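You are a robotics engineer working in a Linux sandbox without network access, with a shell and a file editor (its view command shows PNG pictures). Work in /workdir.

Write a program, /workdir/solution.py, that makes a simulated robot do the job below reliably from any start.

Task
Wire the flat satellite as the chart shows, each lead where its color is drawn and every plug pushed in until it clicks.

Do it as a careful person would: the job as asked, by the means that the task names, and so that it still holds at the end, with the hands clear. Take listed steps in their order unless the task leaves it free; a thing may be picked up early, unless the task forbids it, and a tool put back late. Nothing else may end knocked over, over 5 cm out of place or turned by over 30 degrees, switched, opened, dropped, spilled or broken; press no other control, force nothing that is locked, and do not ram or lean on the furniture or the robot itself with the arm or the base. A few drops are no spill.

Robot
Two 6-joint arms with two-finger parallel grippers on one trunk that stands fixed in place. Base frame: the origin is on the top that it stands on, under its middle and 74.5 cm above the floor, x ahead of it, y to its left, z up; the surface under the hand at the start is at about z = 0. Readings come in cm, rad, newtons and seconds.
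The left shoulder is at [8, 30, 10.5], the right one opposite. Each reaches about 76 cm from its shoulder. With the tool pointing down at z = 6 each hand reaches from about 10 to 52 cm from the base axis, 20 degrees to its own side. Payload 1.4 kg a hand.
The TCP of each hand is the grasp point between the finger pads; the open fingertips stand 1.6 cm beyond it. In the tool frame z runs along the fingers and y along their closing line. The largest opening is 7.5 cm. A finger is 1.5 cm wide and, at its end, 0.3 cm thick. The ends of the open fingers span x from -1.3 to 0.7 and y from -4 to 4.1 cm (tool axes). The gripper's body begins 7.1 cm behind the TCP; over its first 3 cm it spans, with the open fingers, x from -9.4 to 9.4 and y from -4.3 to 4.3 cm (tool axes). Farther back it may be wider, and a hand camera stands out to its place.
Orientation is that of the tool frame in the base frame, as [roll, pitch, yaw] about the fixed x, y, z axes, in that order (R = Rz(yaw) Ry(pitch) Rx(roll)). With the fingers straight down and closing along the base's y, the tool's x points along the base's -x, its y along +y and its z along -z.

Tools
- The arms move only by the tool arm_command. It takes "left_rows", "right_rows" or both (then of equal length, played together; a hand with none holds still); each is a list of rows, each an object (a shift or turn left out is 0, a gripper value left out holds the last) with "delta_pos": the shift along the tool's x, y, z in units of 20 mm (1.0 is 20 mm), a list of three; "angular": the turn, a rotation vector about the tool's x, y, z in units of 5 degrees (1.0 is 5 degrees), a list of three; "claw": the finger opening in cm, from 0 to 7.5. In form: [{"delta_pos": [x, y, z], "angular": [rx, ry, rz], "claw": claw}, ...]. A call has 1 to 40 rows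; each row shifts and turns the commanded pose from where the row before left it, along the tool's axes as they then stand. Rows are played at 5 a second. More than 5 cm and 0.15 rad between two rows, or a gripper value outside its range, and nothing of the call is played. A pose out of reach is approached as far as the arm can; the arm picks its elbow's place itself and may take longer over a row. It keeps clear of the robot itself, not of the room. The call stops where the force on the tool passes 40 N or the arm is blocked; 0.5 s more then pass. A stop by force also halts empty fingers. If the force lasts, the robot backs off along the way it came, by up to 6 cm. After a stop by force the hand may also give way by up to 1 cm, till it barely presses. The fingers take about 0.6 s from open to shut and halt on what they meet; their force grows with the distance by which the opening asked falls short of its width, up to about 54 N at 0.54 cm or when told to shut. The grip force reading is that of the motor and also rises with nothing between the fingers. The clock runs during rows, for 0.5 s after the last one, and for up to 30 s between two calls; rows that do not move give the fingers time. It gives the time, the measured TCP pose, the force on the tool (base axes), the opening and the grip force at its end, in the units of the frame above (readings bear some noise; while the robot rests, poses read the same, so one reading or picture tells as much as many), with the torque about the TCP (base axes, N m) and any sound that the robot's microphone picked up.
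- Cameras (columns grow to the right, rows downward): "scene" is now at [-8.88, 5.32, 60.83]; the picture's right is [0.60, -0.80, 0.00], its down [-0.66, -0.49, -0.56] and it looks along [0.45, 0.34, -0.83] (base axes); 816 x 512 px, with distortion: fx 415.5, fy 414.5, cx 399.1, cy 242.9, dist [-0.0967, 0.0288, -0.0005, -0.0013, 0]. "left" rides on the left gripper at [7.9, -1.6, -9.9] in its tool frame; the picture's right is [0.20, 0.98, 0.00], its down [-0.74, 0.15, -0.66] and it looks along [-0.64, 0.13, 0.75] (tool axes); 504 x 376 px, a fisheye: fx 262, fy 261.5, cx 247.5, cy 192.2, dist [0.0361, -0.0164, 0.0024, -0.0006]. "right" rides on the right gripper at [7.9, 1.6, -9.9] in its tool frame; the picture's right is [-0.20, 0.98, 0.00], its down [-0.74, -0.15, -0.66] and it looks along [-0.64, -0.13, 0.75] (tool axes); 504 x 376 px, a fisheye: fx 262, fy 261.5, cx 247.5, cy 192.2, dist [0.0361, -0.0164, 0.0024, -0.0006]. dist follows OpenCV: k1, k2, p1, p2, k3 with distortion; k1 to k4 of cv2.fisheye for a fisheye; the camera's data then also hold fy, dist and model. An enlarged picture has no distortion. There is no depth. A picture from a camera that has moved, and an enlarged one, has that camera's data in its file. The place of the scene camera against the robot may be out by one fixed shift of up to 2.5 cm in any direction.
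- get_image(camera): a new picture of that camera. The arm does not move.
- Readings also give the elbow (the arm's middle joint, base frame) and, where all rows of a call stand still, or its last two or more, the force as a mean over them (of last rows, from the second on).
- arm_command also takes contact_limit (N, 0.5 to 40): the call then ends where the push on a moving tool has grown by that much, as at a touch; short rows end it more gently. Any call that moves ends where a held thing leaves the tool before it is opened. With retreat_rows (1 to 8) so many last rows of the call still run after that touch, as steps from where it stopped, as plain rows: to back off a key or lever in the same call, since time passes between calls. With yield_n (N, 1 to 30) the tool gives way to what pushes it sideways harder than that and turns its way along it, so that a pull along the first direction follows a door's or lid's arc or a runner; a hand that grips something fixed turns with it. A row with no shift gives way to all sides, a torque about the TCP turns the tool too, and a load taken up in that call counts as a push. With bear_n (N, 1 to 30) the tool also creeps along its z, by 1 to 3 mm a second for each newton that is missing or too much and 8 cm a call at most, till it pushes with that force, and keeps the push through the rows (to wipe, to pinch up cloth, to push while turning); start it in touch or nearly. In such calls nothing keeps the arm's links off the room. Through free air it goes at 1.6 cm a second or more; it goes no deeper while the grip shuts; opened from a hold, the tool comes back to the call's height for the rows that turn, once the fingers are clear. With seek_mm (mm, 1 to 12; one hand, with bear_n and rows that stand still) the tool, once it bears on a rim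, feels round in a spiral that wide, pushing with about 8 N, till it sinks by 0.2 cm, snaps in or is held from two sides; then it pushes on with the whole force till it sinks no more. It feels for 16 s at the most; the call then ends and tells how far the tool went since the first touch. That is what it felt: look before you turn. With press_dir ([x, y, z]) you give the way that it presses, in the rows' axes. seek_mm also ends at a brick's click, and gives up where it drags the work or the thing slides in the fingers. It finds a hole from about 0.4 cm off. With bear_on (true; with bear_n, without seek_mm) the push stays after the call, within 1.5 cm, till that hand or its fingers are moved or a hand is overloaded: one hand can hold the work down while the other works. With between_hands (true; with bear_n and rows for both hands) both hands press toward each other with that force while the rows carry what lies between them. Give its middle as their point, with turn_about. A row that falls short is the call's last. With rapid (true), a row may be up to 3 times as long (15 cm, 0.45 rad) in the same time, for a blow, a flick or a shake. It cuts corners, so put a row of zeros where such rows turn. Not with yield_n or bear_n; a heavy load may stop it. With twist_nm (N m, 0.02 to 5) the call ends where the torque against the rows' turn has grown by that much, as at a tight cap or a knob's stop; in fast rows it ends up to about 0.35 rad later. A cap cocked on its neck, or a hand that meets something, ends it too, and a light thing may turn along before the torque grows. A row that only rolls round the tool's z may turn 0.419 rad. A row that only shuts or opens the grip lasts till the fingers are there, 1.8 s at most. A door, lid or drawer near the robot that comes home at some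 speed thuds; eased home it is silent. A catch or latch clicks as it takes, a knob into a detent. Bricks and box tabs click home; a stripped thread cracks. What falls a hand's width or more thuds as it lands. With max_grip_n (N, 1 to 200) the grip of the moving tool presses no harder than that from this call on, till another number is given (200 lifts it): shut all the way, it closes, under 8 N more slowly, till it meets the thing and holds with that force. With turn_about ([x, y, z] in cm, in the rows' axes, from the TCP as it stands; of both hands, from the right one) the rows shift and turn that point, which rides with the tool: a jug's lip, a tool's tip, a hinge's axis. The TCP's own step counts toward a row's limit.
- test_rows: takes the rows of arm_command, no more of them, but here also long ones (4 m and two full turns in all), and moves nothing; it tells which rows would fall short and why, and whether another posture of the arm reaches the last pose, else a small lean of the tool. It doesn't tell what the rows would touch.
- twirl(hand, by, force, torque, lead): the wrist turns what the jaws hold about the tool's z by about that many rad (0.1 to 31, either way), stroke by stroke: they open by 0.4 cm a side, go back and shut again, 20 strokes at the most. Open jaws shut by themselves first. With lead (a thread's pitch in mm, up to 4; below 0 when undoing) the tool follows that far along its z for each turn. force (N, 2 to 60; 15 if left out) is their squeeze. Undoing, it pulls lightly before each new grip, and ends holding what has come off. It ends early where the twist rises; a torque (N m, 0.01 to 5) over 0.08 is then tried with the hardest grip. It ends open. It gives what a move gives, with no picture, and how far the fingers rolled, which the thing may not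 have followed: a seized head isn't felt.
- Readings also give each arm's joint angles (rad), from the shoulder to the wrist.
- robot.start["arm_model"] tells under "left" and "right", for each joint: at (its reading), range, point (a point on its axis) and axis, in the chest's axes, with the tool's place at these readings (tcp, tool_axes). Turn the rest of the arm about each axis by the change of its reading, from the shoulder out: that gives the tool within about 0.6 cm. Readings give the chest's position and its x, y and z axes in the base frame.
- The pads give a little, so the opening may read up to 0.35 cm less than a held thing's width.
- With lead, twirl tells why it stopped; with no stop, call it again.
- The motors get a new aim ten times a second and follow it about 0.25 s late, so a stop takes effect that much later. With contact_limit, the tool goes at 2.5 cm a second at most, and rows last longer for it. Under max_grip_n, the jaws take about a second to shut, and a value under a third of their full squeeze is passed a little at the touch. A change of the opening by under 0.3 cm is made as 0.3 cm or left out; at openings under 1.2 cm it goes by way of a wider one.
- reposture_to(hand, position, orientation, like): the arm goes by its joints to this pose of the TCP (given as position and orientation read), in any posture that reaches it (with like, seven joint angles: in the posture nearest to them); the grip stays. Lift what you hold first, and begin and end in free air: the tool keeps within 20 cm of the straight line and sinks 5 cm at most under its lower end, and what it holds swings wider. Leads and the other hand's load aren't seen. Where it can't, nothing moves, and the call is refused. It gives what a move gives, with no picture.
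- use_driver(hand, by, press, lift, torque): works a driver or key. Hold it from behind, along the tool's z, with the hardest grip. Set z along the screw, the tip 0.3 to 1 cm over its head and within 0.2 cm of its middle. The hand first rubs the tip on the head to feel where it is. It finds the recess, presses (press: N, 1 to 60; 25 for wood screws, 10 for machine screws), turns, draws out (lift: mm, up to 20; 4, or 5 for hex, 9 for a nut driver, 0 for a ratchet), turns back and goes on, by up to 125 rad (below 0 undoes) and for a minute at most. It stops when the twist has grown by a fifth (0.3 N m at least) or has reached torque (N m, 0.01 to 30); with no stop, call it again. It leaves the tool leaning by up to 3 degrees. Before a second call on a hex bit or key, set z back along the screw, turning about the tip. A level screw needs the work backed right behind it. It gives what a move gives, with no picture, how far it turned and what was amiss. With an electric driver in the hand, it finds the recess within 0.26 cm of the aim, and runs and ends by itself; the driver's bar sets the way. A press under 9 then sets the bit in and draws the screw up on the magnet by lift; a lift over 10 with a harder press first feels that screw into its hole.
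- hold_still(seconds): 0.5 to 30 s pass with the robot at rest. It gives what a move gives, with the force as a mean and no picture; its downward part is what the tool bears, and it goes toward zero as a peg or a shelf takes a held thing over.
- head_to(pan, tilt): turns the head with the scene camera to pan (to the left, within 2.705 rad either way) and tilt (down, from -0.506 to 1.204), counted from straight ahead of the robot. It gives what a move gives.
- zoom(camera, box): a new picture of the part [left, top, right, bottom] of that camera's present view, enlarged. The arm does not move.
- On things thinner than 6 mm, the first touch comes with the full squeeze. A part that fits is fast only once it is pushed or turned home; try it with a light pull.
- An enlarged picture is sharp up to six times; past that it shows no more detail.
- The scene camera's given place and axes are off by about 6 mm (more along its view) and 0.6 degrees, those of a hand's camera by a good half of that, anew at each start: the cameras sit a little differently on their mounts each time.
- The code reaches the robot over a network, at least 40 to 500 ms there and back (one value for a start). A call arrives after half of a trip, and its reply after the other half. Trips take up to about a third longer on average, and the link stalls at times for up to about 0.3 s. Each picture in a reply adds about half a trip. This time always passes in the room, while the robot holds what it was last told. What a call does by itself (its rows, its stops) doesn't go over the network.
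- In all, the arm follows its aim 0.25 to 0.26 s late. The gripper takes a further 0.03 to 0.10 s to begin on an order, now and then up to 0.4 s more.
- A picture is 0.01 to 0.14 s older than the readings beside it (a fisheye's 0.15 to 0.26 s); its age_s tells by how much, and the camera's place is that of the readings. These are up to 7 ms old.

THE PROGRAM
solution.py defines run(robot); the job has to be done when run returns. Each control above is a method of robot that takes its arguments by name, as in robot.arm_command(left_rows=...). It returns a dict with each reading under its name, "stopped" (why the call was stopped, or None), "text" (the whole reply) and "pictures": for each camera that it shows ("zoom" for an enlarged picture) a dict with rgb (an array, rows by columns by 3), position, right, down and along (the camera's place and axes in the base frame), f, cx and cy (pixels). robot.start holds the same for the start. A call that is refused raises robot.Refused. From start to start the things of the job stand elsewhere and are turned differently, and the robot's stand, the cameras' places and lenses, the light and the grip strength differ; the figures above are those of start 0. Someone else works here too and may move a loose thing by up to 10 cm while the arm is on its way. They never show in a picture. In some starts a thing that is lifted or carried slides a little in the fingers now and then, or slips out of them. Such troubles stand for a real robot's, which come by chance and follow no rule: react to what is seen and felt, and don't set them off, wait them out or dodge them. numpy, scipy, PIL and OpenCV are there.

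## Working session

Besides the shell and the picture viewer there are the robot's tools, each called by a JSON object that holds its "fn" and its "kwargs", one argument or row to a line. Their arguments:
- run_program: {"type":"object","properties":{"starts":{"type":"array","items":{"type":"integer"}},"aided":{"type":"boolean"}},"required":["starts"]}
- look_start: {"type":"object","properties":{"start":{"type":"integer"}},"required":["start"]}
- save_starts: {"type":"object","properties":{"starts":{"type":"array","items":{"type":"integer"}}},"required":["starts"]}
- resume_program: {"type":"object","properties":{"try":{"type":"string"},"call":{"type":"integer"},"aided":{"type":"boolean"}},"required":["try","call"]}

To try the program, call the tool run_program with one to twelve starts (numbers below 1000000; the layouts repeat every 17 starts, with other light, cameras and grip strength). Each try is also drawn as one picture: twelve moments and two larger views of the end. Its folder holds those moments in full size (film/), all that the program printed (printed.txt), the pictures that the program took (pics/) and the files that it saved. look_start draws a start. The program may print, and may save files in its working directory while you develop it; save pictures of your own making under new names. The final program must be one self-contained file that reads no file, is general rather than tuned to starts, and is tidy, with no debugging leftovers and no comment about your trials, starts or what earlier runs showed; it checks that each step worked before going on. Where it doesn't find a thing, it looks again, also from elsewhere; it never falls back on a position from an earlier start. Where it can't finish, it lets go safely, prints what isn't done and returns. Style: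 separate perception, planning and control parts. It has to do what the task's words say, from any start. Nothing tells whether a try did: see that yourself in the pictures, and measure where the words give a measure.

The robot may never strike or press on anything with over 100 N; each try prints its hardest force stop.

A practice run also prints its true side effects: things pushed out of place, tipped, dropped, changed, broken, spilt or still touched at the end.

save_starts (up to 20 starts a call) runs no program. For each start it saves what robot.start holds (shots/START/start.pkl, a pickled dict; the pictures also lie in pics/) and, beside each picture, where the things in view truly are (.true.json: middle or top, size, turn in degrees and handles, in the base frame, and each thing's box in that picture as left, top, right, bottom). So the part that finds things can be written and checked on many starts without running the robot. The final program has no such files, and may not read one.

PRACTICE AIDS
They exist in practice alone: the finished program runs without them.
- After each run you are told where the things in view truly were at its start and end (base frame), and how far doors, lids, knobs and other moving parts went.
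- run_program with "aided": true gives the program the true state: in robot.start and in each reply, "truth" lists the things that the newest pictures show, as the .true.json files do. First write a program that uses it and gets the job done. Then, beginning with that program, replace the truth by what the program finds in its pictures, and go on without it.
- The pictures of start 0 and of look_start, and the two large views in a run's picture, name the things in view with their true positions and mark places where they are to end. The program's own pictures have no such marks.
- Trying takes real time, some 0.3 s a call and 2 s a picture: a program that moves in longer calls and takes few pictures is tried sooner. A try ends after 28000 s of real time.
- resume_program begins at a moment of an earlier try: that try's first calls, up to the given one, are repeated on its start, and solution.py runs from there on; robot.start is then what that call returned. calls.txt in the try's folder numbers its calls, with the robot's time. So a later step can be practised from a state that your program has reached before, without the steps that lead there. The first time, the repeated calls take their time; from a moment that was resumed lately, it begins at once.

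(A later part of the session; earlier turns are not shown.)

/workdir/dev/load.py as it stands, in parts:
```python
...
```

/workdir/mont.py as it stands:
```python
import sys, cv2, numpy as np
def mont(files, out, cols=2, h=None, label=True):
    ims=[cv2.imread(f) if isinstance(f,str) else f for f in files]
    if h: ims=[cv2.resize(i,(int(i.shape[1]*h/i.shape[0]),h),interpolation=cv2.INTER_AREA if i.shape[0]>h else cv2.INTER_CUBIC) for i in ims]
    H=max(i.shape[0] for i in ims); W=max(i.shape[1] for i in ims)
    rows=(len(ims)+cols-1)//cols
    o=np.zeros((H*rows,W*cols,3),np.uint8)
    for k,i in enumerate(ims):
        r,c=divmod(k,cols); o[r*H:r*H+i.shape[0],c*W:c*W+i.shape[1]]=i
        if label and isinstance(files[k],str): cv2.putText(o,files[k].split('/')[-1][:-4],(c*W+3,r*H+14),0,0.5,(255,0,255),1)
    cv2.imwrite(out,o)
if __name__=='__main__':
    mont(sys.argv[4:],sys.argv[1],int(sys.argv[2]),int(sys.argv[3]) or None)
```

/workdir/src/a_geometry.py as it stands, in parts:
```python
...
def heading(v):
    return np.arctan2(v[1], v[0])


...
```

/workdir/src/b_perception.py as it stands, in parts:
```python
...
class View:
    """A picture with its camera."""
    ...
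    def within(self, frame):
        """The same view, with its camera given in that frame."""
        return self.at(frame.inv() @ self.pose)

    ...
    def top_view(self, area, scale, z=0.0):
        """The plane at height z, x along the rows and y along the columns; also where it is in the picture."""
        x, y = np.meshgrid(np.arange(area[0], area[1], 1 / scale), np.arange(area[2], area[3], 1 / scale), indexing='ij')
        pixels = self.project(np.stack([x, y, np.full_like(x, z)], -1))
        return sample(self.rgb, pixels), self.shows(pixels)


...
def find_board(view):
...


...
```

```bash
    """Rough pose of the board in a wide picture, and how well it matches."""
    scale, area = 3, (0, 80, -45, 65)
    top = tones(blur(view.top_view(area, scale, LID_Z)[0], 0.6))
    x, y = np.meshgrid(np.arange(-10, 19, 1 / scale), np.arange(-22, 23, 1 / scale), indexing='ij')
    sight = view.pose.p - view.on_plane(view.c, LID_Z)
    best = (None, 0.0)
    for yaw in np.radians(np.arange(-30, 31, 2)):
        u, v, _ = np.moveaxis(np.stack([x, y, 0 * x], -1) @ Rz(yaw), -1, 0)
        drawn = np.full(x.shape + (3,), 135, np.uint8)
        for depth, shade in ((3.0, 0.7), (1.5, 0.7), (0.0, 1.0)):
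            du, dv, _ = depth * sight / sight[2] @ Rz(yaw)
            for name, (x0, x1, y0, y1) in BOXES.items():
                drawn[(u - du > x0) & (u - du < x1) & (v - dv > y0) & (v - dv < y1)] = shade * np.array(LID_COLORS[name])
        mask = ((u > -8) & (u < 15) & (v > -18) & (v < 19)).astype(np.float32)
        score = np.nan_to_num(cv2.matchTemplate(top, tones(drawn), cv2.TM_CCOEFF_NORMED, mask=mask), posinf=0)
        _, peak, _, (col, row) = cv2.minMaxLoc(score)
        if peak > best[1]:
            best = (Pose([area[0] + row / scale + 10, area[2] + col / scale + 22, LID_Z], Rz(yaw)), peak)
    return best


def find_ring(view, xy, reach):
    """Middle of the socket's ring near xy and how clear it is, for a view in the board frame."""
    scale, half = 20, 1.5
    top, seen = view.top_view(np.repeat(xy, 2) + np.array([-1, 1, -1, 1]) * (half + reach), scale)
    if seen.mean() < 0.9:
        return None, 0.0
    gx, gy = np.gradient(blur(tones(top), 1.0), axis=(0, 1))
    xx, cross, yy = (gx * gx).sum(-1), (gx * gy).sum(-1), (gy * gy).sum(-1)
    edges = (np.stack([xx - yy, 2 * cross], -1) / (xx + yy + 1e-4)[..., None]).astype(np.float32)
    u, v = np.meshgrid(*[np.arange(-half, half + 1e-6, 1 / scale)] * 2, indexing='ij')
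    r, angle = np.hypot(u, v), np.arctan2(v, u)
    weight = np.exp(-((r - RING_RADIUS) / 0.06) ** 2) + np.exp(-((r - 0.48) / 0.08) ** 2)
    ring = (np.stack([np.cos(2 * angle), np.sin(2 * angle)], -1) * (weight / weight.sum())[..., None]).astype(np.float32)
    at, peak = subpixel_peak(cv2.matchTemplate(edges, ring, cv2.TM_CCORR))
    return np.array(xy) - reach + at / scale, peak


def resect(view, points, pixels, prior, turn_sd):
    """The view moved so that the points fall on the pixels, held lightly to the prior pose; also the misses in cm."""
    points, pixels = np.array(points), np.array(pixels)
    cm = np.linalg.norm(points - view.pose.p, axis=1)[:, None] / view.f

    def placed(x):
        return view.at(Pose(prior.p + x[:3], rotv(x[3:]) @ prior.R))

    def misses(x):
        return (placed(x).project(points) - pixels) * cm

    x = np.r_[view.pose.p - prior.p, rvec(view.pose.R @ prior.R.T)]
    spread = np.repeat([3.0, turn_sd], 3)
    for soft in (0.2, 0.03):
        x = least_squares(lambda x: np.r_[misses(x).ravel(), 0.02 * x / spread], x, loss='cauchy', f_scale=soft, x_scale=spread).x
    return placed(x), np.linalg.norm(misses(x), axis=1)


def fit_rings(view, board):
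    """Exact pose of the bare board in an enlarged scene picture, and the number of rings that agree."""
    seen = view.within(board)
    prior = seen.pose
    for reach in (1.6, 0.3, 0.2):
        rings = [(xy, *find_ring(seen, xy, reach)) for xy in SOCKETS.values()]
        pairs = [(np.r_[xy, 0], seen.project(np.r_[at, 0])) for xy, at, score in rings if score > 0.35]
        if len(pairs) < 6:
            return None, 0
        seen, miss = resect(seen, *zip(*pairs), prior, turn_sd=0.015)
    return view.pose @ seen.pose.inv(), int((miss < 0.06).sum())


class BoardMap:
    """Top view of the lids, by whose lettering any later picture is placed against the board."""

    def __init__(self, view, board):
        self.maps = {scale: self.flatten(view.within(board), 0, scale)[0] for scale in (6, 16)}
        spots = [(x, y) for x0, x1, y0, y1 in BOXES.values() for x in (x0 + 1.3, x0 + 3.0, x1 - 2.4, x1 - 1.3)
                 for y in np.linspace(y0 + 1.3, y1 - 1.3, int((y1 - y0) / 1.5))]
        self.spots = [spot for spot in spots if np.ptp(self.maps[16][self.window(spot, 16, 16)]) > 0.3]

    @staticmethod
    def flatten(view, pad, scale):
        top, seen = view.top_view(np.array(BOARD_AREA) + np.array([-1, 1, -1, 1]) * pad / scale, 2 * scale)
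        return blur(tones(top)[..., 0], 1.6)[::2, ::2].copy(), seen[::2, ::2]

    @staticmethod
    def window(spot, scale, half, pad=0):
        i, j = np.round((np.array(spot) - BOARD_AREA[::2]) * scale).astype(int)
        return np.s_[i - half:i + half + 2 * pad + 1, j - half:j + half + 2 * pad + 1]

    def matches(self, view, scale, half, reach):
        """For each spot in view: its place, and how well it matches at each shift."""
        pad, half = round(reach * scale), round(half * scale)
        top, seen = self.flatten(view, pad, scale)
        for spot in self.spots:
            window = self.window(spot, scale, half, pad)
            valid = cv2.erode(seen[window].astype(np.uint8), np.ones((2 * half + 1,) * 2, np.uint8))[half:-half, half:-half]
            if valid.any():
                patch = self.maps[scale][self.window(spot, scale, half)]
                yield np.r_[np.round(np.array(spot) * scale) / scale, 0], cv2.matchTemplate(top[window], patch, cv2.TM_CCOEFF_NORMED) * valid

    def locate(self, view, guess, reach):
        """Pose of the board in the frame that the view is given in, and the number of spots that agree."""
        seen = view.within(guess)
        prior = seen.pose
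        votes = [blur(cv2.dilate(np.maximum(score - 0.5, 0) ** 2, np.ones((3, 3))), 1.5) for _, score in self.matches(seen, 6, 1.6, reach)]
        if len(votes) < 6:
            return None, 0
        seen = seen.at(prior.moved(np.r_[round(reach * 6) - subpixel_peak(sum(votes))[0], 0] / 6))
        for scale, half, near in ((6, 1.5, 1.0), (6, 1.5, 0.7), (16, 1.1, 0.3), (16, 1.1, 0.2)):
            peaks = [(point, *subpixel_peak(score)) for point, score in self.matches(seen, scale, half, near)]
            pairs = [(point, seen.project(point + np.r_[at - round(near * scale), 0] / scale)) for point, at, peak in peaks if peak > 0.7]
            if len(pairs) < 6:
                return None, 0
            seen, miss = resect(seen, *zip(*pairs), prior, turn_sd=0.06)
        return view.pose @ seen.pose.inv(), int((miss < 0.04).sum())


# ------------------------------------------------------------------------------------------ the chart

def chart_pose(board):
    """The chart's face: origin in the middle of its foot, x up the face, y to the left."""
    return board @ Pose([CHART_FOOT, 0, -LID_Z], Ry(CHART_LEAN - np.pi / 2))


def read_chart(view, board):
    """The two sockets of each color, from the dots at the ends of its line; None if they are not all plain."""
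    scale, area = 10, (2, 32, -CHART_HALF_WIDTH, CHART_HALF_WIDTH)
    face = blur(view.within(chart_pose(board)).top_view(area, scale)[0], 1.0)
    paper = np.median(face.reshape(-1, 3), axis=0)
    face = np.clip(face * (paper.mean() / paper * [1.03, 1, 0.95]) ** 0.7, 0, 255)
    dots = []
    for color in HUES:
        spots, half = thick_spots(color_match(face, color))
        spots = spots[(half > 0.6 * scale) & (half < 1.6 * scale)] / scale
        other = [spot for spot in spots if np.linalg.norm(spot - spots[0]) > 3]
        if not other:
            return None
        dots += [(spots[0], color), (other[0], color)]
    dots.sort(key=lambda dot: -dot[0][1])
    rows = [sorted(row, key=lambda dot: -dot[0][0]) for row in (dots[:5], dots[5:])]
    drawn = np.array([[*spot, 1] for row in rows for spot, _ in row])
    places = np.array(list(SOCKETS.values()))
    if np.abs(drawn @ np.linalg.lstsq(drawn, places, rcond=None)[0] - places).max() > 2.3:
        return None
    colors = [color for row in rows for _, color in row]
    return {color: [name for name, at in zip(SOCKETS, colors) if at == color] for color in HUES}


# ------------------------------------------------------------------------------------ plugs and fingers

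class Outline:
    """Points on a thing's outline in its own frame, each with the way along the outline, the way out, and its part."""

    def __init__(self, pieces):
        rows = [np.broadcast_arrays(*piece[:3], np.full(3, piece[3])) for piece in pieces]
        self.points, self.along, self.out, part = (np.concatenate(column) for column in zip(*rows))
        self.part = part[:, 0]

    def seen(self, view):
        """Pixels and outward unit normals, for a view in the thing's frame."""
        pixels = view.project(self.points)
        along = view.project(self.points + 0.01 * self.along) - pixels
        normal = along[:, ::-1] * [1, -1] / (np.linalg.norm(along, axis=1, keepdims=True) + 1e-9)
        return pixels, normal * np.sign(((view.project(self.points + 0.01 * self.out) - pixels) * normal).sum(1, keepdims=True))


def find_edges(tone, likeness, pixels, normal, part, reach):
    """How far along each normal the part ends, in pixels, and how clearly."""
    steps, rows = np.arange(-reach - 2.5, reach + 2.6, 0.5), np.arange(len(pixels))
    at = pixels[:, None] + steps[:, None] * normal[:, None]
    tone, like = sample(tone, at), sample(likeness, at)[rows, :, part]
    slope = np.linalg.norm(tone[:, 5:-3] - tone[:, 3:-5], axis=-1)
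    score = np.sqrt(slope) * like[:, :-8] * (1 - 0.7 * like[:, 8:]) * np.exp(-0.5 * (steps[4:-4] / reach) ** 2)
    k = score.argmax(1).clip(2, slope.shape[1] - 3)
    k = k + np.array([slope[rows, k + d] for d in (-1, 0, 1)]).argmax(0) - 1
    a, b, c = (slope[rows, k + d] for d in (-1, 0, 1))
    offset = steps[4:-4][k] + 0.5 * np.clip(0.5 * (a - c) / np.minimum(a - 2 * b + c, -1e-6), -1, 1)
    return offset, ramp(score.max(1), 0.03, 0.2)


def robust_loss(z, plain):
    """Cauchy loss and its derivatives, but plain squares for the last few terms."""
    rho = np.array([np.log1p(z), 1 / (1 + z), -1 / (1 + z) ** 2])
    rho[:, -plain:] = z[-plain:], np.ones(plain), np.zeros(plain)
    return rho


def fit_outline(view, outline_from, place, spread, likeness, reaches, usable=None):
    """The pose place(x) whose outline lies on the picture's edges, x held to 0 within the spread;
    also the share of each part's outline that was found."""
    tone, x = blur(tones(view.rgb), 0.8), np.zeros(len(spread))
    for reach in reaches:
        seen = view.within(place(x))
        outline, scale = outline_from(seen.pose.p), view.f[0] / np.linalg.norm(seen.pose.p)
        pixels, normal = outline.seen(seen)
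        offset, weight = find_edges(tone, likeness, pixels, normal, outline.part, max(2.0, round(reach * scale)))
        free = view.shows(pixels, 3) & (usable(pixels) if usable else True)
        noise = 0.5 + 0.015 * scale

        def misses(x):
            return (((view.project(place(x) @ outline.points) - pixels) * normal).sum(1) - offset) / noise

        x = least_squares(lambda x: np.r_[misses(x) * weight * free, x / spread], x, x_scale=spread, max_nfev=30,
                          f_scale=max(1, 0.25 * reach * scale / noise), loss=lambda z: robust_loss(z, len(spread))).x
    found = (np.abs(misses(x)) < 1.5) * weight
    parts = [free & (outline.part == k) for k in range(likeness.shape[2])]
    return place(x), np.array([found[part].sum() / max(5, part.sum()) for part in parts])


def finger_corners(opening, side):
    return (FINGER + [0, opening / 2, 0]) * [1, side, 1]


def finger_outline(eye, opening):
    pieces = []
    for side in (-1, 1):
        corners = finger_corners(opening, side)
        flat = (corners - eye)[:, :2] / (corners - eye)[:, 2:]
        hull = corners[cv2.convexHull(flat.astype(np.float32) * 1000, returnPoints=False)[:, 0]]
        for a, b in zip(hull, np.roll(hull, 1, 0)):
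            if max(a[2], b[2]) > 1:
                points = np.linspace(a, b, 12)[1:-1]
                pieces.append((points[points[:, 2] > -0.5], unit(b - a), unit((a + b) / 2 - corners.mean(0)), 0))
    return Outline(pieces)


def find_fingers(view, opening):
    """Shift of the fingers from their nominal place and the share of their outline found, for a view in the tool frame."""
    outline = finger_outline(view.pose.p, opening)
    normal, light = outline.seen(view)[1], blur(tones(view.rgb)[..., 0], 1.0)
    grid = np.stack(np.meshgrid(*[np.arange(-0.9, 0.91, 0.1)] * 3), -1).reshape(-1, 3)
    pixels = view.project(outline.points + grid[:, None])
    step = np.clip(sample(light, pixels + 1.5 * normal) - sample(light, pixels - 1.5 * normal), -0.3, 0.3)
    first = grid[step.mean(1).argmax()]
    likeness = np.dstack([0.3 + 0.7 * darkness(blur(view.rgb, 0.8))] * 2)
    pose, found = fit_outline(view, lambda eye: finger_outline(eye, opening), lambda x: Pose(first + x), np.full(3, 0.3), likeness, (0.15, 0.1))
    return pose.p, found[0]


def finger_test(view, opening):
    """Test for pixels that no finger covers, for a view in the tool frame."""
    mask = np.zeros(view.rgb.shape[:2], np.uint8)
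    for side in (-1, 1):
        corners = finger_corners(opening, side)
        corners = np.r_[corners, corners[[2, 3, 6, 7]] + np.array([[-2, 0, -2], [0, 0, -2]] * 2)]
        cv2.fillConvexPoly(mask, cv2.convexHull(np.int32(view.project(corners).round())), 1)
    size = int(view.f[0] / 90) | 1
    mask = cv2.dilate(mask, np.ones((size, size), np.uint8)).astype(np.float32)
    return lambda pixels: sample(mask, pixels) < 0.5


def plug_outline(eye):
    """Outline of a plug's body (part 0), pin (1) and strain relief (2) as seen from the eye."""
    far = np.hypot(eye[0], eye[1]) + 1e-9
    u = np.array([eye[0], eye[1], 0]) / far
    v, pieces = np.cross(UP, u), []

    def radial(angle):
        return np.multiply.outer(np.cos(angle), u) + np.multiply.outer(np.sin(angle), v)

    def sides(z0, z1, r0, r1, count, part):
        t = np.linspace(0, 1, count)[:, None]
        for sign in (-1, 1):
            way = radial(sign * np.arccos(min(r0 / far, 1)))
            pieces.append(((z0 + t * (z1 - z0)) * UP + (r0 + t * (r1 - r0)) * way, UP, way, part))

    def arc(height, radius, angles, end, part):
        pieces.append((height * UP + radius * radial(angles), radial(angles + np.pi / 2), end * UP, part))

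    near, hidden = np.linspace(-1.13, 1.13, 13), 0.8 * BODY_R * abs(eye[2]) / far
    sides(-1.1, 1.2, BODY_R, BODY_R, 14, 0)
    sides(BODY_END + 0.1 + min(hidden, 0.8) * (eye[2] < 0), PIN_END - 0.1, PIN_R, PIN_R, 4, 1)
    sides(-BODY_END - 0.2 - min(hidden, 0.6) * (eye[2] > 0), RELIEF_END + 0.1, RELIEF_R[0] - 0.03, RELIEF_R[1] + 0.015, 4, 2)
    arc(PIN_END - 0.05, PIN_R, near[1::2] + np.pi * (eye[2] > PIN_END), 1, 1)
    for end, root in ((1, PIN_R), (-1, RELIEF_R[0])):
        arc(end * BODY_END, root if end * eye[2] > BODY_END else BODY_R, near, end, 0)
    return Outline(pieces)


def plug_likeness(rgb, color):
    """For each pixel, how like it is to a plug's body, pin and strain relief."""
    rgb = blur(rgb, 0.8)
    match = color_match(rgb, color)
    return np.stack([match, 0.6 * (1 - 0.7 * match), darkness(rgb) * (1 - match)], -1).astype(np.float32)


def best_plug(view, poses, shifts, likeness, usable=None):
    """Of these poses, each tried with these shifts in its own frame, the one that looks most like a plug; also its score."""
    best = (None, -1.0)
    for pose in poses:
        seen = view.within(pose)
        outline = plug_outline(seen.pose.p)
        step = max(1.0, 0.15 * view.f[0] / np.linalg.norm(seen.pose.p)) * outline.seen(seen)[1]
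        pixels = seen.project(outline.points + shifts[:, None])
        inside, outside = (sample(likeness, pixels + sign * step)[:, np.arange(len(step)), outline.part] for sign in (-1, 1))
        gain = (inside - 0.7 * outside - 0.3) * np.array([1, 0.5, 0.7])[outline.part]
        score = (gain * view.shows(pixels) * (usable(pixels) if usable else 1)).mean(1)
        ends = sample(likeness, seen.project(np.outer([-3.3, -2.8, -2.0, 2.0, 2.8, 3.3], UP) + shifts[:, None]))
        score += 0.03 * (ends[..., 0] @ [1, 1, 0, -1, -1, -1] + ends[..., 2] @ [0, 0, 2, -1, 0, 0])
        if score.max() > best[1]:
            best = (Pose(pose @ shifts[score.argmax()], pose.R), score.max())
    return best


def find_held_plug(view, color, opening, angles):
    """Pose of the plug between the fingers and the shares of its outline found, for a view in the tool frame."""
    likeness, usable = plug_likeness(view.rgb, color), finger_test(view, opening)
    shifts = np.array([(x, 0, z) for x in np.arange(-1.2, 1.21, 0.15) for z in np.arange(-1.5, 2.2, 0.15)])
    first, _ = best_plug(view, [Pose([-0.3, 0, 0.7], Ry(angle)) for angle in np.arange(*angles, 0.08)], shifts, likeness, usable)
    return fit_outline(view, plug_outline, lambda x: Pose(first.p + x[:3], Rx(x[3]) @ Ry(x[4]) @ first.R),
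                       np.array([0.6, 0.15, 0.6, 0.04, 0.2]), likeness, (0.2, 0.12, 0.07), usable)


def resting_point(view, pixel, board):
    """Where the middle of a plug would be that lies on a lid or on the table and shows at this pixel."""
    high = view.on_plane(pixel, LID_Z + BODY_R)
    x, y, _ = board.inv() @ high
    on_lid = any(x0 < x < x1 and y0 < y < y1 for x0, x1, y0, y1 in BOXES.values())
    return high if on_lid else view.on_plane(pixel, BODY_R)


def find_loose_plugs(view, color, board, seated, usable=None):
    """The plugs of a color that lie about, clearest first, each with its score; `seated` are the middles of those plugged in."""
    likeness = plug_likeness(view.rgb, color)
    shifts = np.array([(0, y, z) for y in (-0.2, 0, 0.2) for z in np.arange(-0.9, 0.91, 0.15)])
    tried, plugs = [], []
    for pixel, half in zip(*thick_spots(likeness[..., 0])):
        middle, ray = resting_point(view, pixel, board), view.rays(pixel)
        distance = np.linalg.norm(middle - view.pose.p)
        if (len(tried) == 8 or not 0.38 < half * distance / view.f[0] < 1.4 or not 0 < middle[0] + 10 < 80 or abs(middle[1] - 20) > 70
                or any(np.linalg.norm(np.cross(point - view.pose.p, ray)) < 1.3 for point in tried + seated)):
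            continue
        tried.append(middle)
        first, score = best_plug(view, [plug_pose(middle, yaw) for yaw in np.arange(0, 2 * np.pi, 0.2)], shifts, likeness, usable)
        if score < 0.12:
            continue
        across = unit(np.cross(ray, UP))
        axes = np.array([across, np.cross(ray, across), ray])
        plug, found = fit_outline(view, plug_outline, lambda x: plug_pose(first.p + x[:3] @ axes, heading(first.R[:, 2]) + x[3], x[4]),
                                  np.array([0.5, 0.5, 0.4, 0.3, 0.08]), likeness, (0.25, 0.15, 0.1), usable)
        if found[0] > 0.45 and all(np.linalg.norm(plug.p - other.p) > 1.2 for other, _ in plugs):
            plugs.append((plug, score))
    return sorted(plugs, key=lambda plug: -plug[1])
EOF
cat > /workdir/dev/load.py <<'EOF'
import glob,types,sys,pickle,json,time,numpy as np,cv2
np.set_printoptions(precision=2,suppress=True,linewidth=200)
def source(): return ''.join(open(f).read() for f in sorted(glob.glob('/workdir/src/[a-y]_*.py')))
open('/tmp/sol.py','w').write(source()); sys.path.insert(0,'/tmp'); sys.path.insert(0,'/workdir')
import sol
from sol import *
def shot(s): return pickle.load(open(f'/workdir/shots/{s}/start.pkl','rb'))
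def things(s,cam='scene'): return json.load(open(f'/workdir/shots/{s}/pics/000_{cam}.true.json'))['things']
EOF
cd /workdir/dev && cat > u1.py <<'EOF'
from load import *
tot=miss=0
for s in range(17):
    S=shot(s); B,sc=find_board(View(S['pictures']['scene']))
    print(s,B.p,round(sc,2),read_chart(View(S['pictures']['scene']),B) is not None)
    for cam in('scene','left','right'):
        v=View(S['pictures'][cam]); T=things(s,cam)
        for col in HUES:
            t0=time.time(); F=find_loose_plugs(v,col,B,[]); tr=[t for t in T if t['name']==col+' plug']; out=[]
            for p,score in F:
                d=[np.linalg.norm(p.p[:2]-t['centre'][:2]) for t in tr]
                if not d or min(d)>5: out.append(f'FALSE {p.p} {score:.2f}'); continue
                t=tr[np.argmin(d)]; e=np.degrees(wrap(heading(p.R[:,2])-np.radians(t['yaw']-90)))
                out.append(f'{score:.2f}/{min(d):.1f}/{e:.0f}'+(' FLIP' if abs(e)>30 else ''))
            if cam=='scene' or tr or out: print('   ',cam[0],col[:3],len(tr),*out,end=';')
        print()
EOF
time python3 u1.py
```

```text
0 [25.67 19.33  3.6 ] 0.8 False
    s red 2 FALSE [57.65 38.33  0.65] 0.32 0.30/1.7/1;    s ora 2 0.43/2.0/6 0.42/1.9/-0 FALSE [57.65 26.45  0.84] 0.25 FALSE [61.81 28.92  0.45] 0.17;    s yel 2 0.31/1.6/4 0.28/1.7/0;    s gre 2 0.35/2.4/1 0.33/2.8/1 FALSE [57.63  2.62  0.9 ] 0.19 FALSE [57.7  13.1   0.92] 0.19;    s blu 2 0.52/3.4/0 0.49/2.6/1 FALSE [57.44 20.06  0.74] 0.22;
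    l red 2 FALSE [52.8  37.43  1.11] 0.21 FALSE [70.23 45.02  1.24] 0.19;    l ora 2 FALSE [64.84 26.79  1.12] 0.18 FALSE [63.54 26.24  0.98] 0.16;    l yel 2;    l gre 2;    l blu 2 FALSE [52.9  14.01  1.14] 0.23;
    r red 2;    r ora 2;    r yel 2;    r gre 2;    r blu 2;
1 [35.67 20.    3.6 ] 0.83 False
    s red 2 0.40/1.8/0 0.27/1.8/1;    s ora 2 0.52/2.2/0 0.48/2.3/2;    s yel 2;    s gre 2 0.51/2.0/0 0.50/2.0/0;    s blu 2 0.54/2.6/2 0.53/2.6/1;
    l red 2;    l ora 2;    l yel 2 0.34/4.2/-3 0.31/0.8/-3;    l gre 2;    l blu 2;
    r red 2;    r ora 2;    r yel 2;    r gre 2;    r blu 2 0.60/1.0/1 0.55/1.1/1;
2 [33.  19.   3.6] 0.81 False
    s red 2 FALSE [65.58 44.47  0.77] 0.30 0.25/0.5/0 0.21/0.5/1;    s ora 2 FALSE [65.98 32.95  0.77] 0.31 0.14/0.4/22;    s yel 2;    s gre 2 0.52/0.8/-0 0.49/0.7/-0 FALSE [66.45 20.15  0.82] 0.23 FALSE [66.51  9.63  0.85] 0.21;    s blu 2 0.47/1.0/0 0.45/0.9/-0 FALSE [66.58 27.1   0.57] 0.26;
    l red 2;    l ora 2 0.55/1.3/-1 0.54/1.3/-1;    l yel 2 0.27/1.4/-2 0.26/1.3/-2;    l gre 2;    l blu 2;
    r red 2;    r ora 2;    r yel 2;    r gre 2;    r blu 2;
3 [34.   18.33  3.6 ] 0.81 False
    s red 2 0.43/0.9/1 0.42/0.7/2 FALSE [65.88 31.85  0.79] 0.23;    s ora 2 0.36/0.7/-1 0.27/0.7/-0 FALSE [66.26 20.14  0.73] 0.22;    s yel 2;    s gre 2 0.37/2.5/0 0.35/2.3/1 FALSE [66.16 -3.    0.88] 0.17 FALSE [66.48  7.77  0.41] 0.15;    s blu 2 0.52/2.1/1 0.51/2.5/1 FALSE [65.84 13.93  0.78] 0.19;
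    l red 2 0.45/0.2/-1 0.41/0.2/-1;    l ora 2;    l yel 2 0.48/0.2/1 0.47/0.1/1;    l gre 2;    l blu 2;
    r red 2;    r ora 2;    r yel 2;    r gre 2 0.52/1.6/5 0.48/1.9/7;    r blu 2;
4 [19.67 19.    3.6 ] 0.82 True
    s red 2 0.45/1.3/-0 FALSE [48.81 42.39  0.72] 0.31;    s ora 2 FALSE [49.87 30.95  0.79] 0.30 FALSE [65.53 44.33  0.67] 0.27 0.26/1.0/-175 FLIP;    s yel 2 0.46/1.2/6 0.44/1.1/6 FALSE [68.05 22.67  1.06] 0.26 FALSE [66.45 37.19  0.83] 0.23;    s gre 2 0.49/1.6/-0 0.48/1.5/0 FALSE [51.35 18.05  0.93] 0.22 FALSE [52.34  8.02  0.91] 0.20;    s blu 2 0.47/1.5/-0 0.47/1.5/-0 FALSE [68.8  14.72  1.05] 0.23 FALSE [50.74 24.97  0.63] 0.22;
    l red 2 0.60/2.2/-2 0.34/2.0/-6;    l ora 2 0.61/2.3/-1 0.60/2.0/-2 FALSE [55.52 18.34  0.86] 0.19;    l yel 2 0.52/1.7/-0 0.48/2.8/-0;    l gre 2;    l blu 2 FALSE [54.55 11.95  0.89] 0.26;
    r red 2;    r ora 2;    r yel 2;    r gre 2;    r blu 2;
5 [33.33 19.    3.6 ] 0.84 True
    s red 2 0.40/0.3/-0 0.38/0.3/-2 FALSE [66.99 36.9   0.81] 0.32;    s ora 2 0.44/0.4/1 0.38/0.4/-6 FALSE [66.33 25.63  0.78] 0.32;    s yel 2 0.28/0.2/2 0.16/0.3/2;    s gre 2 0.50/0.9/-0 0.44/0.8/-1 FALSE [65.8  12.71  0.98] 0.23 FALSE [65.49  2.16  0.63] 0.21;    s blu 2 0.41/1.2/-1 0.40/1.0/2 FALSE [65.88 19.33  0.85] 0.24;
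    l red 2 0.37/1.5/-2;    l ora 2;    l yel 2 0.29/0.5/-2 0.29/0.7/-2;    l gre 2;    l blu 2;
    r red 2;    r ora 2;    r yel 2;    r gre 2;    r blu 2 0.61/1.1/1 0.55/1.0/-1;
6 [25.   19.67  3.6 ] 0.82 False
    s red 2;    s ora 2 0.40/1.7/0 FALSE [57.12 29.88  0.52] 0.40 0.35/1.8/2;    s yel 2 0.18/2.1/3 0.18/2.1/-152 FLIP;    s gre 2 0.50/1.7/-1 0.49/1.7/0 FALSE [57.42 16.95  0.94] 0.22 FALSE [57.88  7.02  0.89] 0.20;    s blu 2 0.53/1.5/-0 0.49/1.6/-0 FALSE [56.89 23.66  0.73] 0.24;
    l red 2;    l ora 2 FALSE [52.85 25.75  1.1 ] 0.23 FALSE [69.66 33.56  1.81] 0.20 FALSE [66.4  31.96  1.51] 0.20 FALSE [62.02 29.78  0.99] 0.12;    l yel 2;    l gre 2 FALSE [53.01 10.93  1.06] 0.20 FALSE [53.72 -2.2   0.93] 0.14;    l blu 2;
    r red 2;    r ora 2;    r yel 2;    r gre 2;    r blu 2;
7 [23.  20.   3.6] 0.78 False
    s red 2 FALSE [55.31 39.83  0.5 ] 0.20;    s ora 2 0.43/1.7/5 0.41/1.7/1 FALSE [55.83 28.35  0.72] 0.25 FALSE [65.37 35.46  0.35] 0.13;    s yel 2 0.31/1.9/1 0.28/2.0/6;    s gre 2 FALSE [56.21 15.37  0.97] 0.25 0.23/0.9/-2 0.22/1.1/-2 FALSE [56.58  5.39  0.92] 0.21;    s blu 2 0.49/0.8/-0 0.47/0.8/-0 FALSE [55.71 22.1   0.78] 0.23;
    l red 2 0.38/1.9/6 0.37/1.7/3 FALSE [58.21 38.72  1.25] 0.22 FALSE [68.26 42.64  1.49] 0.17 FALSE [64.61 41.19  1.12] 0.14;    l ora 2 FALSE [63.82 23.63  1.38] 0.20 FALSE [68.78 25.17  1.81] 0.17 FALSE [57.58 22.87  0.38] 0.16;    l yel 2;    l gre 2 FALSE [57.45  3.08  1.2 ] 0.22;    l blu 2 FALSE [56.85 12.85  0.52] 0.16;
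    r red 2;    r ora 2;    r yel 2;    r gre 2;    r blu 2;
8 [35.67 18.33  3.6 ] 0.85 True
    s red 2 0.41/1.8/-1 0.40/1.8/-0 FALSE [66.34 42.06  0.71] 0.28;    s ora 2 0.48/2.0/-1 0.44/2.1/-1 FALSE [67.42 30.6   0.73] 0.34;    s yel 2;    s gre 2 0.41/2.4/0 0.40/2.3/-1 FALSE [68.53 17.68  0.87] 0.24 FALSE [69.19  7.46  0.73] 0.22;    s blu 2 0.41/2.4/-1 0.40/3.2/0 FALSE [67.84 24.55  0.69] 0.27;
    l red 2 0.51/1.4/1 0.50/1.2/1;    l ora 2 0.43/1.4/1;    l yel 2 0.57/1.0/0 0.55/1.1/-0;    l gre 2;    l blu 2;
    r red 2;    r ora 2;    r yel 2;    r gre 2;    r blu 2 0.52/0.7/4 0.48/0.8/4;
9 [23.67 20.67  3.6 ] 0.84 False
    s red 2 FALSE [53.64 41.23  0.28] 0.24;    s ora 2 0.47/2.0/-3 0.43/1.9/-2 FALSE [53.24 29.98  0.73] 0.30;    s yel 2 0.34/2.2/2 0.31/2.1/-1 FALSE [69.77 21.14  0.84] 0.28;    s gre 2 0.32/1.1/-1 0.30/1.2/0 FALSE [53.21 17.04  0.96] 0.14 FALSE [53.28  7.15  0.89] 0.13;    s blu 2 0.51/0.6/0 0.47/0.7/-1 FALSE [69.15 13.04  0.84] 0.29 FALSE [53.78 23.63  0.81] 0.19;
    l red 2 FALSE [51.1  36.89  0.94] 0.29 0.21/0.6/3 0.18/0.6/-24;    l ora 2 FALSE [66.27 29.31  1.59] 0.20 FALSE [68.03 30.04  1.68] 0.19 FALSE [63.77 28.16  1.26] 0.19 FALSE [60.68 26.76  0.87] 0.14;    l yel 2;    l gre 2;    l blu 2 FALSE [50.42 14.99  1.11] 0.19;
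    r red 2;    r ora 2;    r yel 2;    r gre 2;    r blu 2;
10 [34.67 19.    3.6 ] 0.85 False
    s red 0;    s ora 2 0.45/1.2/1 0.45/1.1/-0 FALSE [67.55 27.32  0.68] 0.30;    s yel 2 0.42/1.3/4 0.38/1.3/9;    s gre 2 0.48/1.9/-1 0.47/1.7/-0 FALSE [67.04 14.6   0.88] 0.23 FALSE [66.66  4.72  0.84] 0.17;    s blu 2 0.43/2.5/-1 0.40/2.4/-1 FALSE [66.9  21.25  0.75] 0.24;
    l ora 2;    l yel 2;    l gre 2;    l blu 2;
    r ora 2;    r yel 2;    r gre 2;    r blu 2 0.52/0.2/5 0.49/0.3/4;
11 [29.   17.67  3.6 ] 0.83 True
    s red 2 FALSE [61.16 30.83  0.76] 0.29 0.22/1.3/16 0.15/1.8/-177 FLIP;    s ora 2 0.45/1.5/9 0.43/1.4/2 FALSE [61.66 19.35  0.72] 0.29;    s yel 2;    s gre 2 0.50/2.0/-1 0.50/2.0/-1 FALSE [62.08  6.48  0.84] 0.21 FALSE [61.96 -3.91  0.79] 0.20;    s blu 2 0.43/1.9/-1 0.42/2.0/0 FALSE [61.83 13.43  0.62] 0.24;
    l red 2 0.45/1.5/-2 FALSE [60.77 20.62  0.53] 0.29 0.26/1.9/-2;    l ora 2 0.44/1.7/1;    l yel 2 0.52/1.0/0 0.43/0.9/0;    l gre 2;    l blu 2;
    r red 2;    r ora 2;    r yel 2;    r gre 2;    r blu 2;
12 [24.67 19.33  3.6 ] 0.81 False
    s red 2 FALSE [58.59 28.26  0.61] 0.34;    s ora 2 0.45/1.2/-2 0.43/1.3/5 FALSE [57.85 16.66  0.74] 0.27;    s yel 2 0.34/1.7/8 0.33/1.7/6;    s gre 2 0.49/1.9/-0 0.45/1.9/0 FALSE [56.18 -6.51  0.9 ] 0.20 FALSE [56.97  3.61  0.88] 0.20;    s blu 2 0.47/1.8/-1 0.45/1.9/0 FALSE [57.62 10.7   0.53] 0.21;
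    l red 2 0.47/0.3/-1 0.39/0.5/-1 FALSE [54.55 25.23  1.08] 0.21 FALSE [70.43 25.48  1.31] 0.13;    l ora 2 FALSE [53.95 11.44  0.89] 0.19;    l yel 2;    l gre 2;    l blu 2;
    r red 2;    r ora 2;    r yel 2;    r gre 2;    r blu 2;
13 [28.67 20.    3.6 ] 0.85 False
    s red 1 0.44/0.4/2 FALSE [59.35 29.67  0.69] 0.28;    s ora 2 0.46/0.4/9 0.43/0.3/6 FALSE [60.14 18.56  0.79] 0.27;    s yel 2 0.36/0.5/-2 0.35/0.6/4;    s gre 2 0.46/0.9/1 0.45/0.8/1 FALSE [62.21 -3.96  0.89] 0.20 FALSE [61.42  5.85  0.86] 0.17;    s blu 2 0.44/1.1/0 0.43/1.1/-0 FALSE [60.96 12.71  0.58] 0.22;
    l red 1;    l ora 2;    l yel 2;    l gre 2 FALSE [66.1  -6.62  1.02] 0.21;    l blu 2 FALSE [65.17  1.05  0.77] 0.18;
    r red 1;    r ora 2;    r yel 2;    r gre 2;    r blu 2 0.53/0.9/1 0.51/1.0/1;
14 [24.   20.67  3.6 ] 0.83 True
    s red 2 0.53/1.9/-1 0.43/1.8/0 FALSE [54.86 39.21  0.8 ] 0.30;    s ora 2 FALSE [55.77 27.57  0.84] 0.25 FALSE [19.68 43.93  0.67] 0.19;    s yel 2 0.38/1.6/1 0.33/1.5/-1;    s gre 2 0.51/0.6/-1 0.50/0.7/-1 FALSE [56.92 14.58  0.92] 0.20;    s blu 2 0.55/0.7/-0 0.52/0.6/0 FALSE [56.06 21.29  0.81] 0.21;
    l red 2 0.49/1.2/-1 0.47/1.0/0 FALSE [62.45 22.89  0.75] 0.30;    l ora 2 0.57/1.0/2 0.54/1.2/1;    l yel 2;    l gre 2;    l blu 2;
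    r red 2;    r ora 2;    r yel 2;    r gre 2;    r blu 2;
15 [32.  20.   3.6] 0.8 False
    s red 2 0.41/1.5/-1 0.39/1.6/-0 FALSE [64.2  37.99  0.8 ] 0.25;    s ora 2 0.47/1.3/-4 0.46/1.3/-4 FALSE [64.69 26.38  0.78] 0.27;    s yel 1 0.46/1.7/5;    s gre 2 0.53/1.4/-1 0.53/1.5/-1;    s blu 2 0.53/1.6/-0 0.51/1.7/-0 FALSE [64.64 20.    0.83] 0.22;
    l red 2 0.27/1.3/0 0.26/1.6/1;    l ora 2 0.35/1.1/2 0.31/1.0/3;    l yel 1 0.16/0.6/4;    l gre 2;    l blu 2;
    r red 2;    r ora 2;    r yel 1;    r gre 2;    r blu 2;
16 [30.33 20.33  3.6 ] 0.85 False
    s red 2;    s ora 2 0.29/2.0/0 FALSE [63.94 31.21  0.39] 0.28 0.24/2.1/-1;    s yel 2 0.28/2.4/2 0.25/2.4/3;    s gre 2 0.55/1.4/-1 0.55/1.4/-0 FALSE [64.59 18.35  0.9 ] 0.27 FALSE [64.54  7.63  0.77] 0.21;    s blu 2 0.43/1.4/1 0.42/1.3/1 FALSE [64.15 24.97  0.77] 0.25;
    l red 2;    l ora 2 FALSE [62.47 27.86  0.51] 0.21;    l yel 2;    l gre 2 FALSE [65.08 -2.8   0.97] 0.21;    l blu 2;
    r red 2;    r ora 2;    r yel 2;    r gre 2;    r blu 2;
real	0m38.546s
user	0m37.995s
sys	0m1.112s
```

```bash
cd /workdir/dev && cat > u2.py <<'EOF'
from load import *
from mont import mont
ims=[]
for s in range(17):
    S=shot(s); v=View(S['pictures']['scene']); B,sc=find_board(v)
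    c=[t for t in things(s) if t['name']=='wiring chart']
    print(s,B.p[:2],round(np.degrees(heading(B.R[:,0]))),c and (np.array(c[0]['centre'][:2])-B.p[:2],c[0]['size'],c[0]['yaw']))
    if s in(4,5,8,11,14,3): ims.append(v.within(chart_pose(B)).top_view((-5,36,-35,35),6)[0][::-1,::-1,::-1].copy())
mont(ims,'../v/a.png',3)
EOF
python3 u2.py
```

```text
0 [25.67 19.33] -2 (array([25.13, -0.03]), [42.0, 19.3, 26.5], -91.0)
1 [35.67 20.  ] 0 []
2 [33. 19.] 0 []
3 [34.   18.33] 2 []
4 [19.67 19.  ] 0 (array([26.63,  4.6 ]), [42.0, 19.3, 26.5], -85.0)
5 [33.33 19.  ] -2 []
6 [25.   19.67] 0 (array([26.7 ,  1.83]), [42.0, 19.3, 26.5], -88.0)
7 [23. 20.] 0 (array([29.6, -0.1]), [42.0, 19.3, 26.5], -88.0)
8 [35.67 18.33] 0 []
9 [23.67 20.67] 0 (array([26.83, -0.47]), [42.0, 19.3, 26.5], -90.0)
10 [34.67 19.  ] 0 (array([26.83,  0.7 ]), [42.0, 19.3, 26.5], -94.0)
11 [29.   17.67] 0 []
12 [24.67 19.33] -2 (array([27.03, -8.43]), [42.0, 19.3, 26.5], -94.0)
13 [28.67 20.  ] 0 (array([28.23, -8.9 ]), [42.0, 19.3, 26.5], -87.0)
14 [24.   20.67] -2 []
15 [32. 20.] -2 []
16 [30.33 20.33] 0 (array([27.17,  2.07]), [42.0, 19.3, 26.5], -89.0)
```

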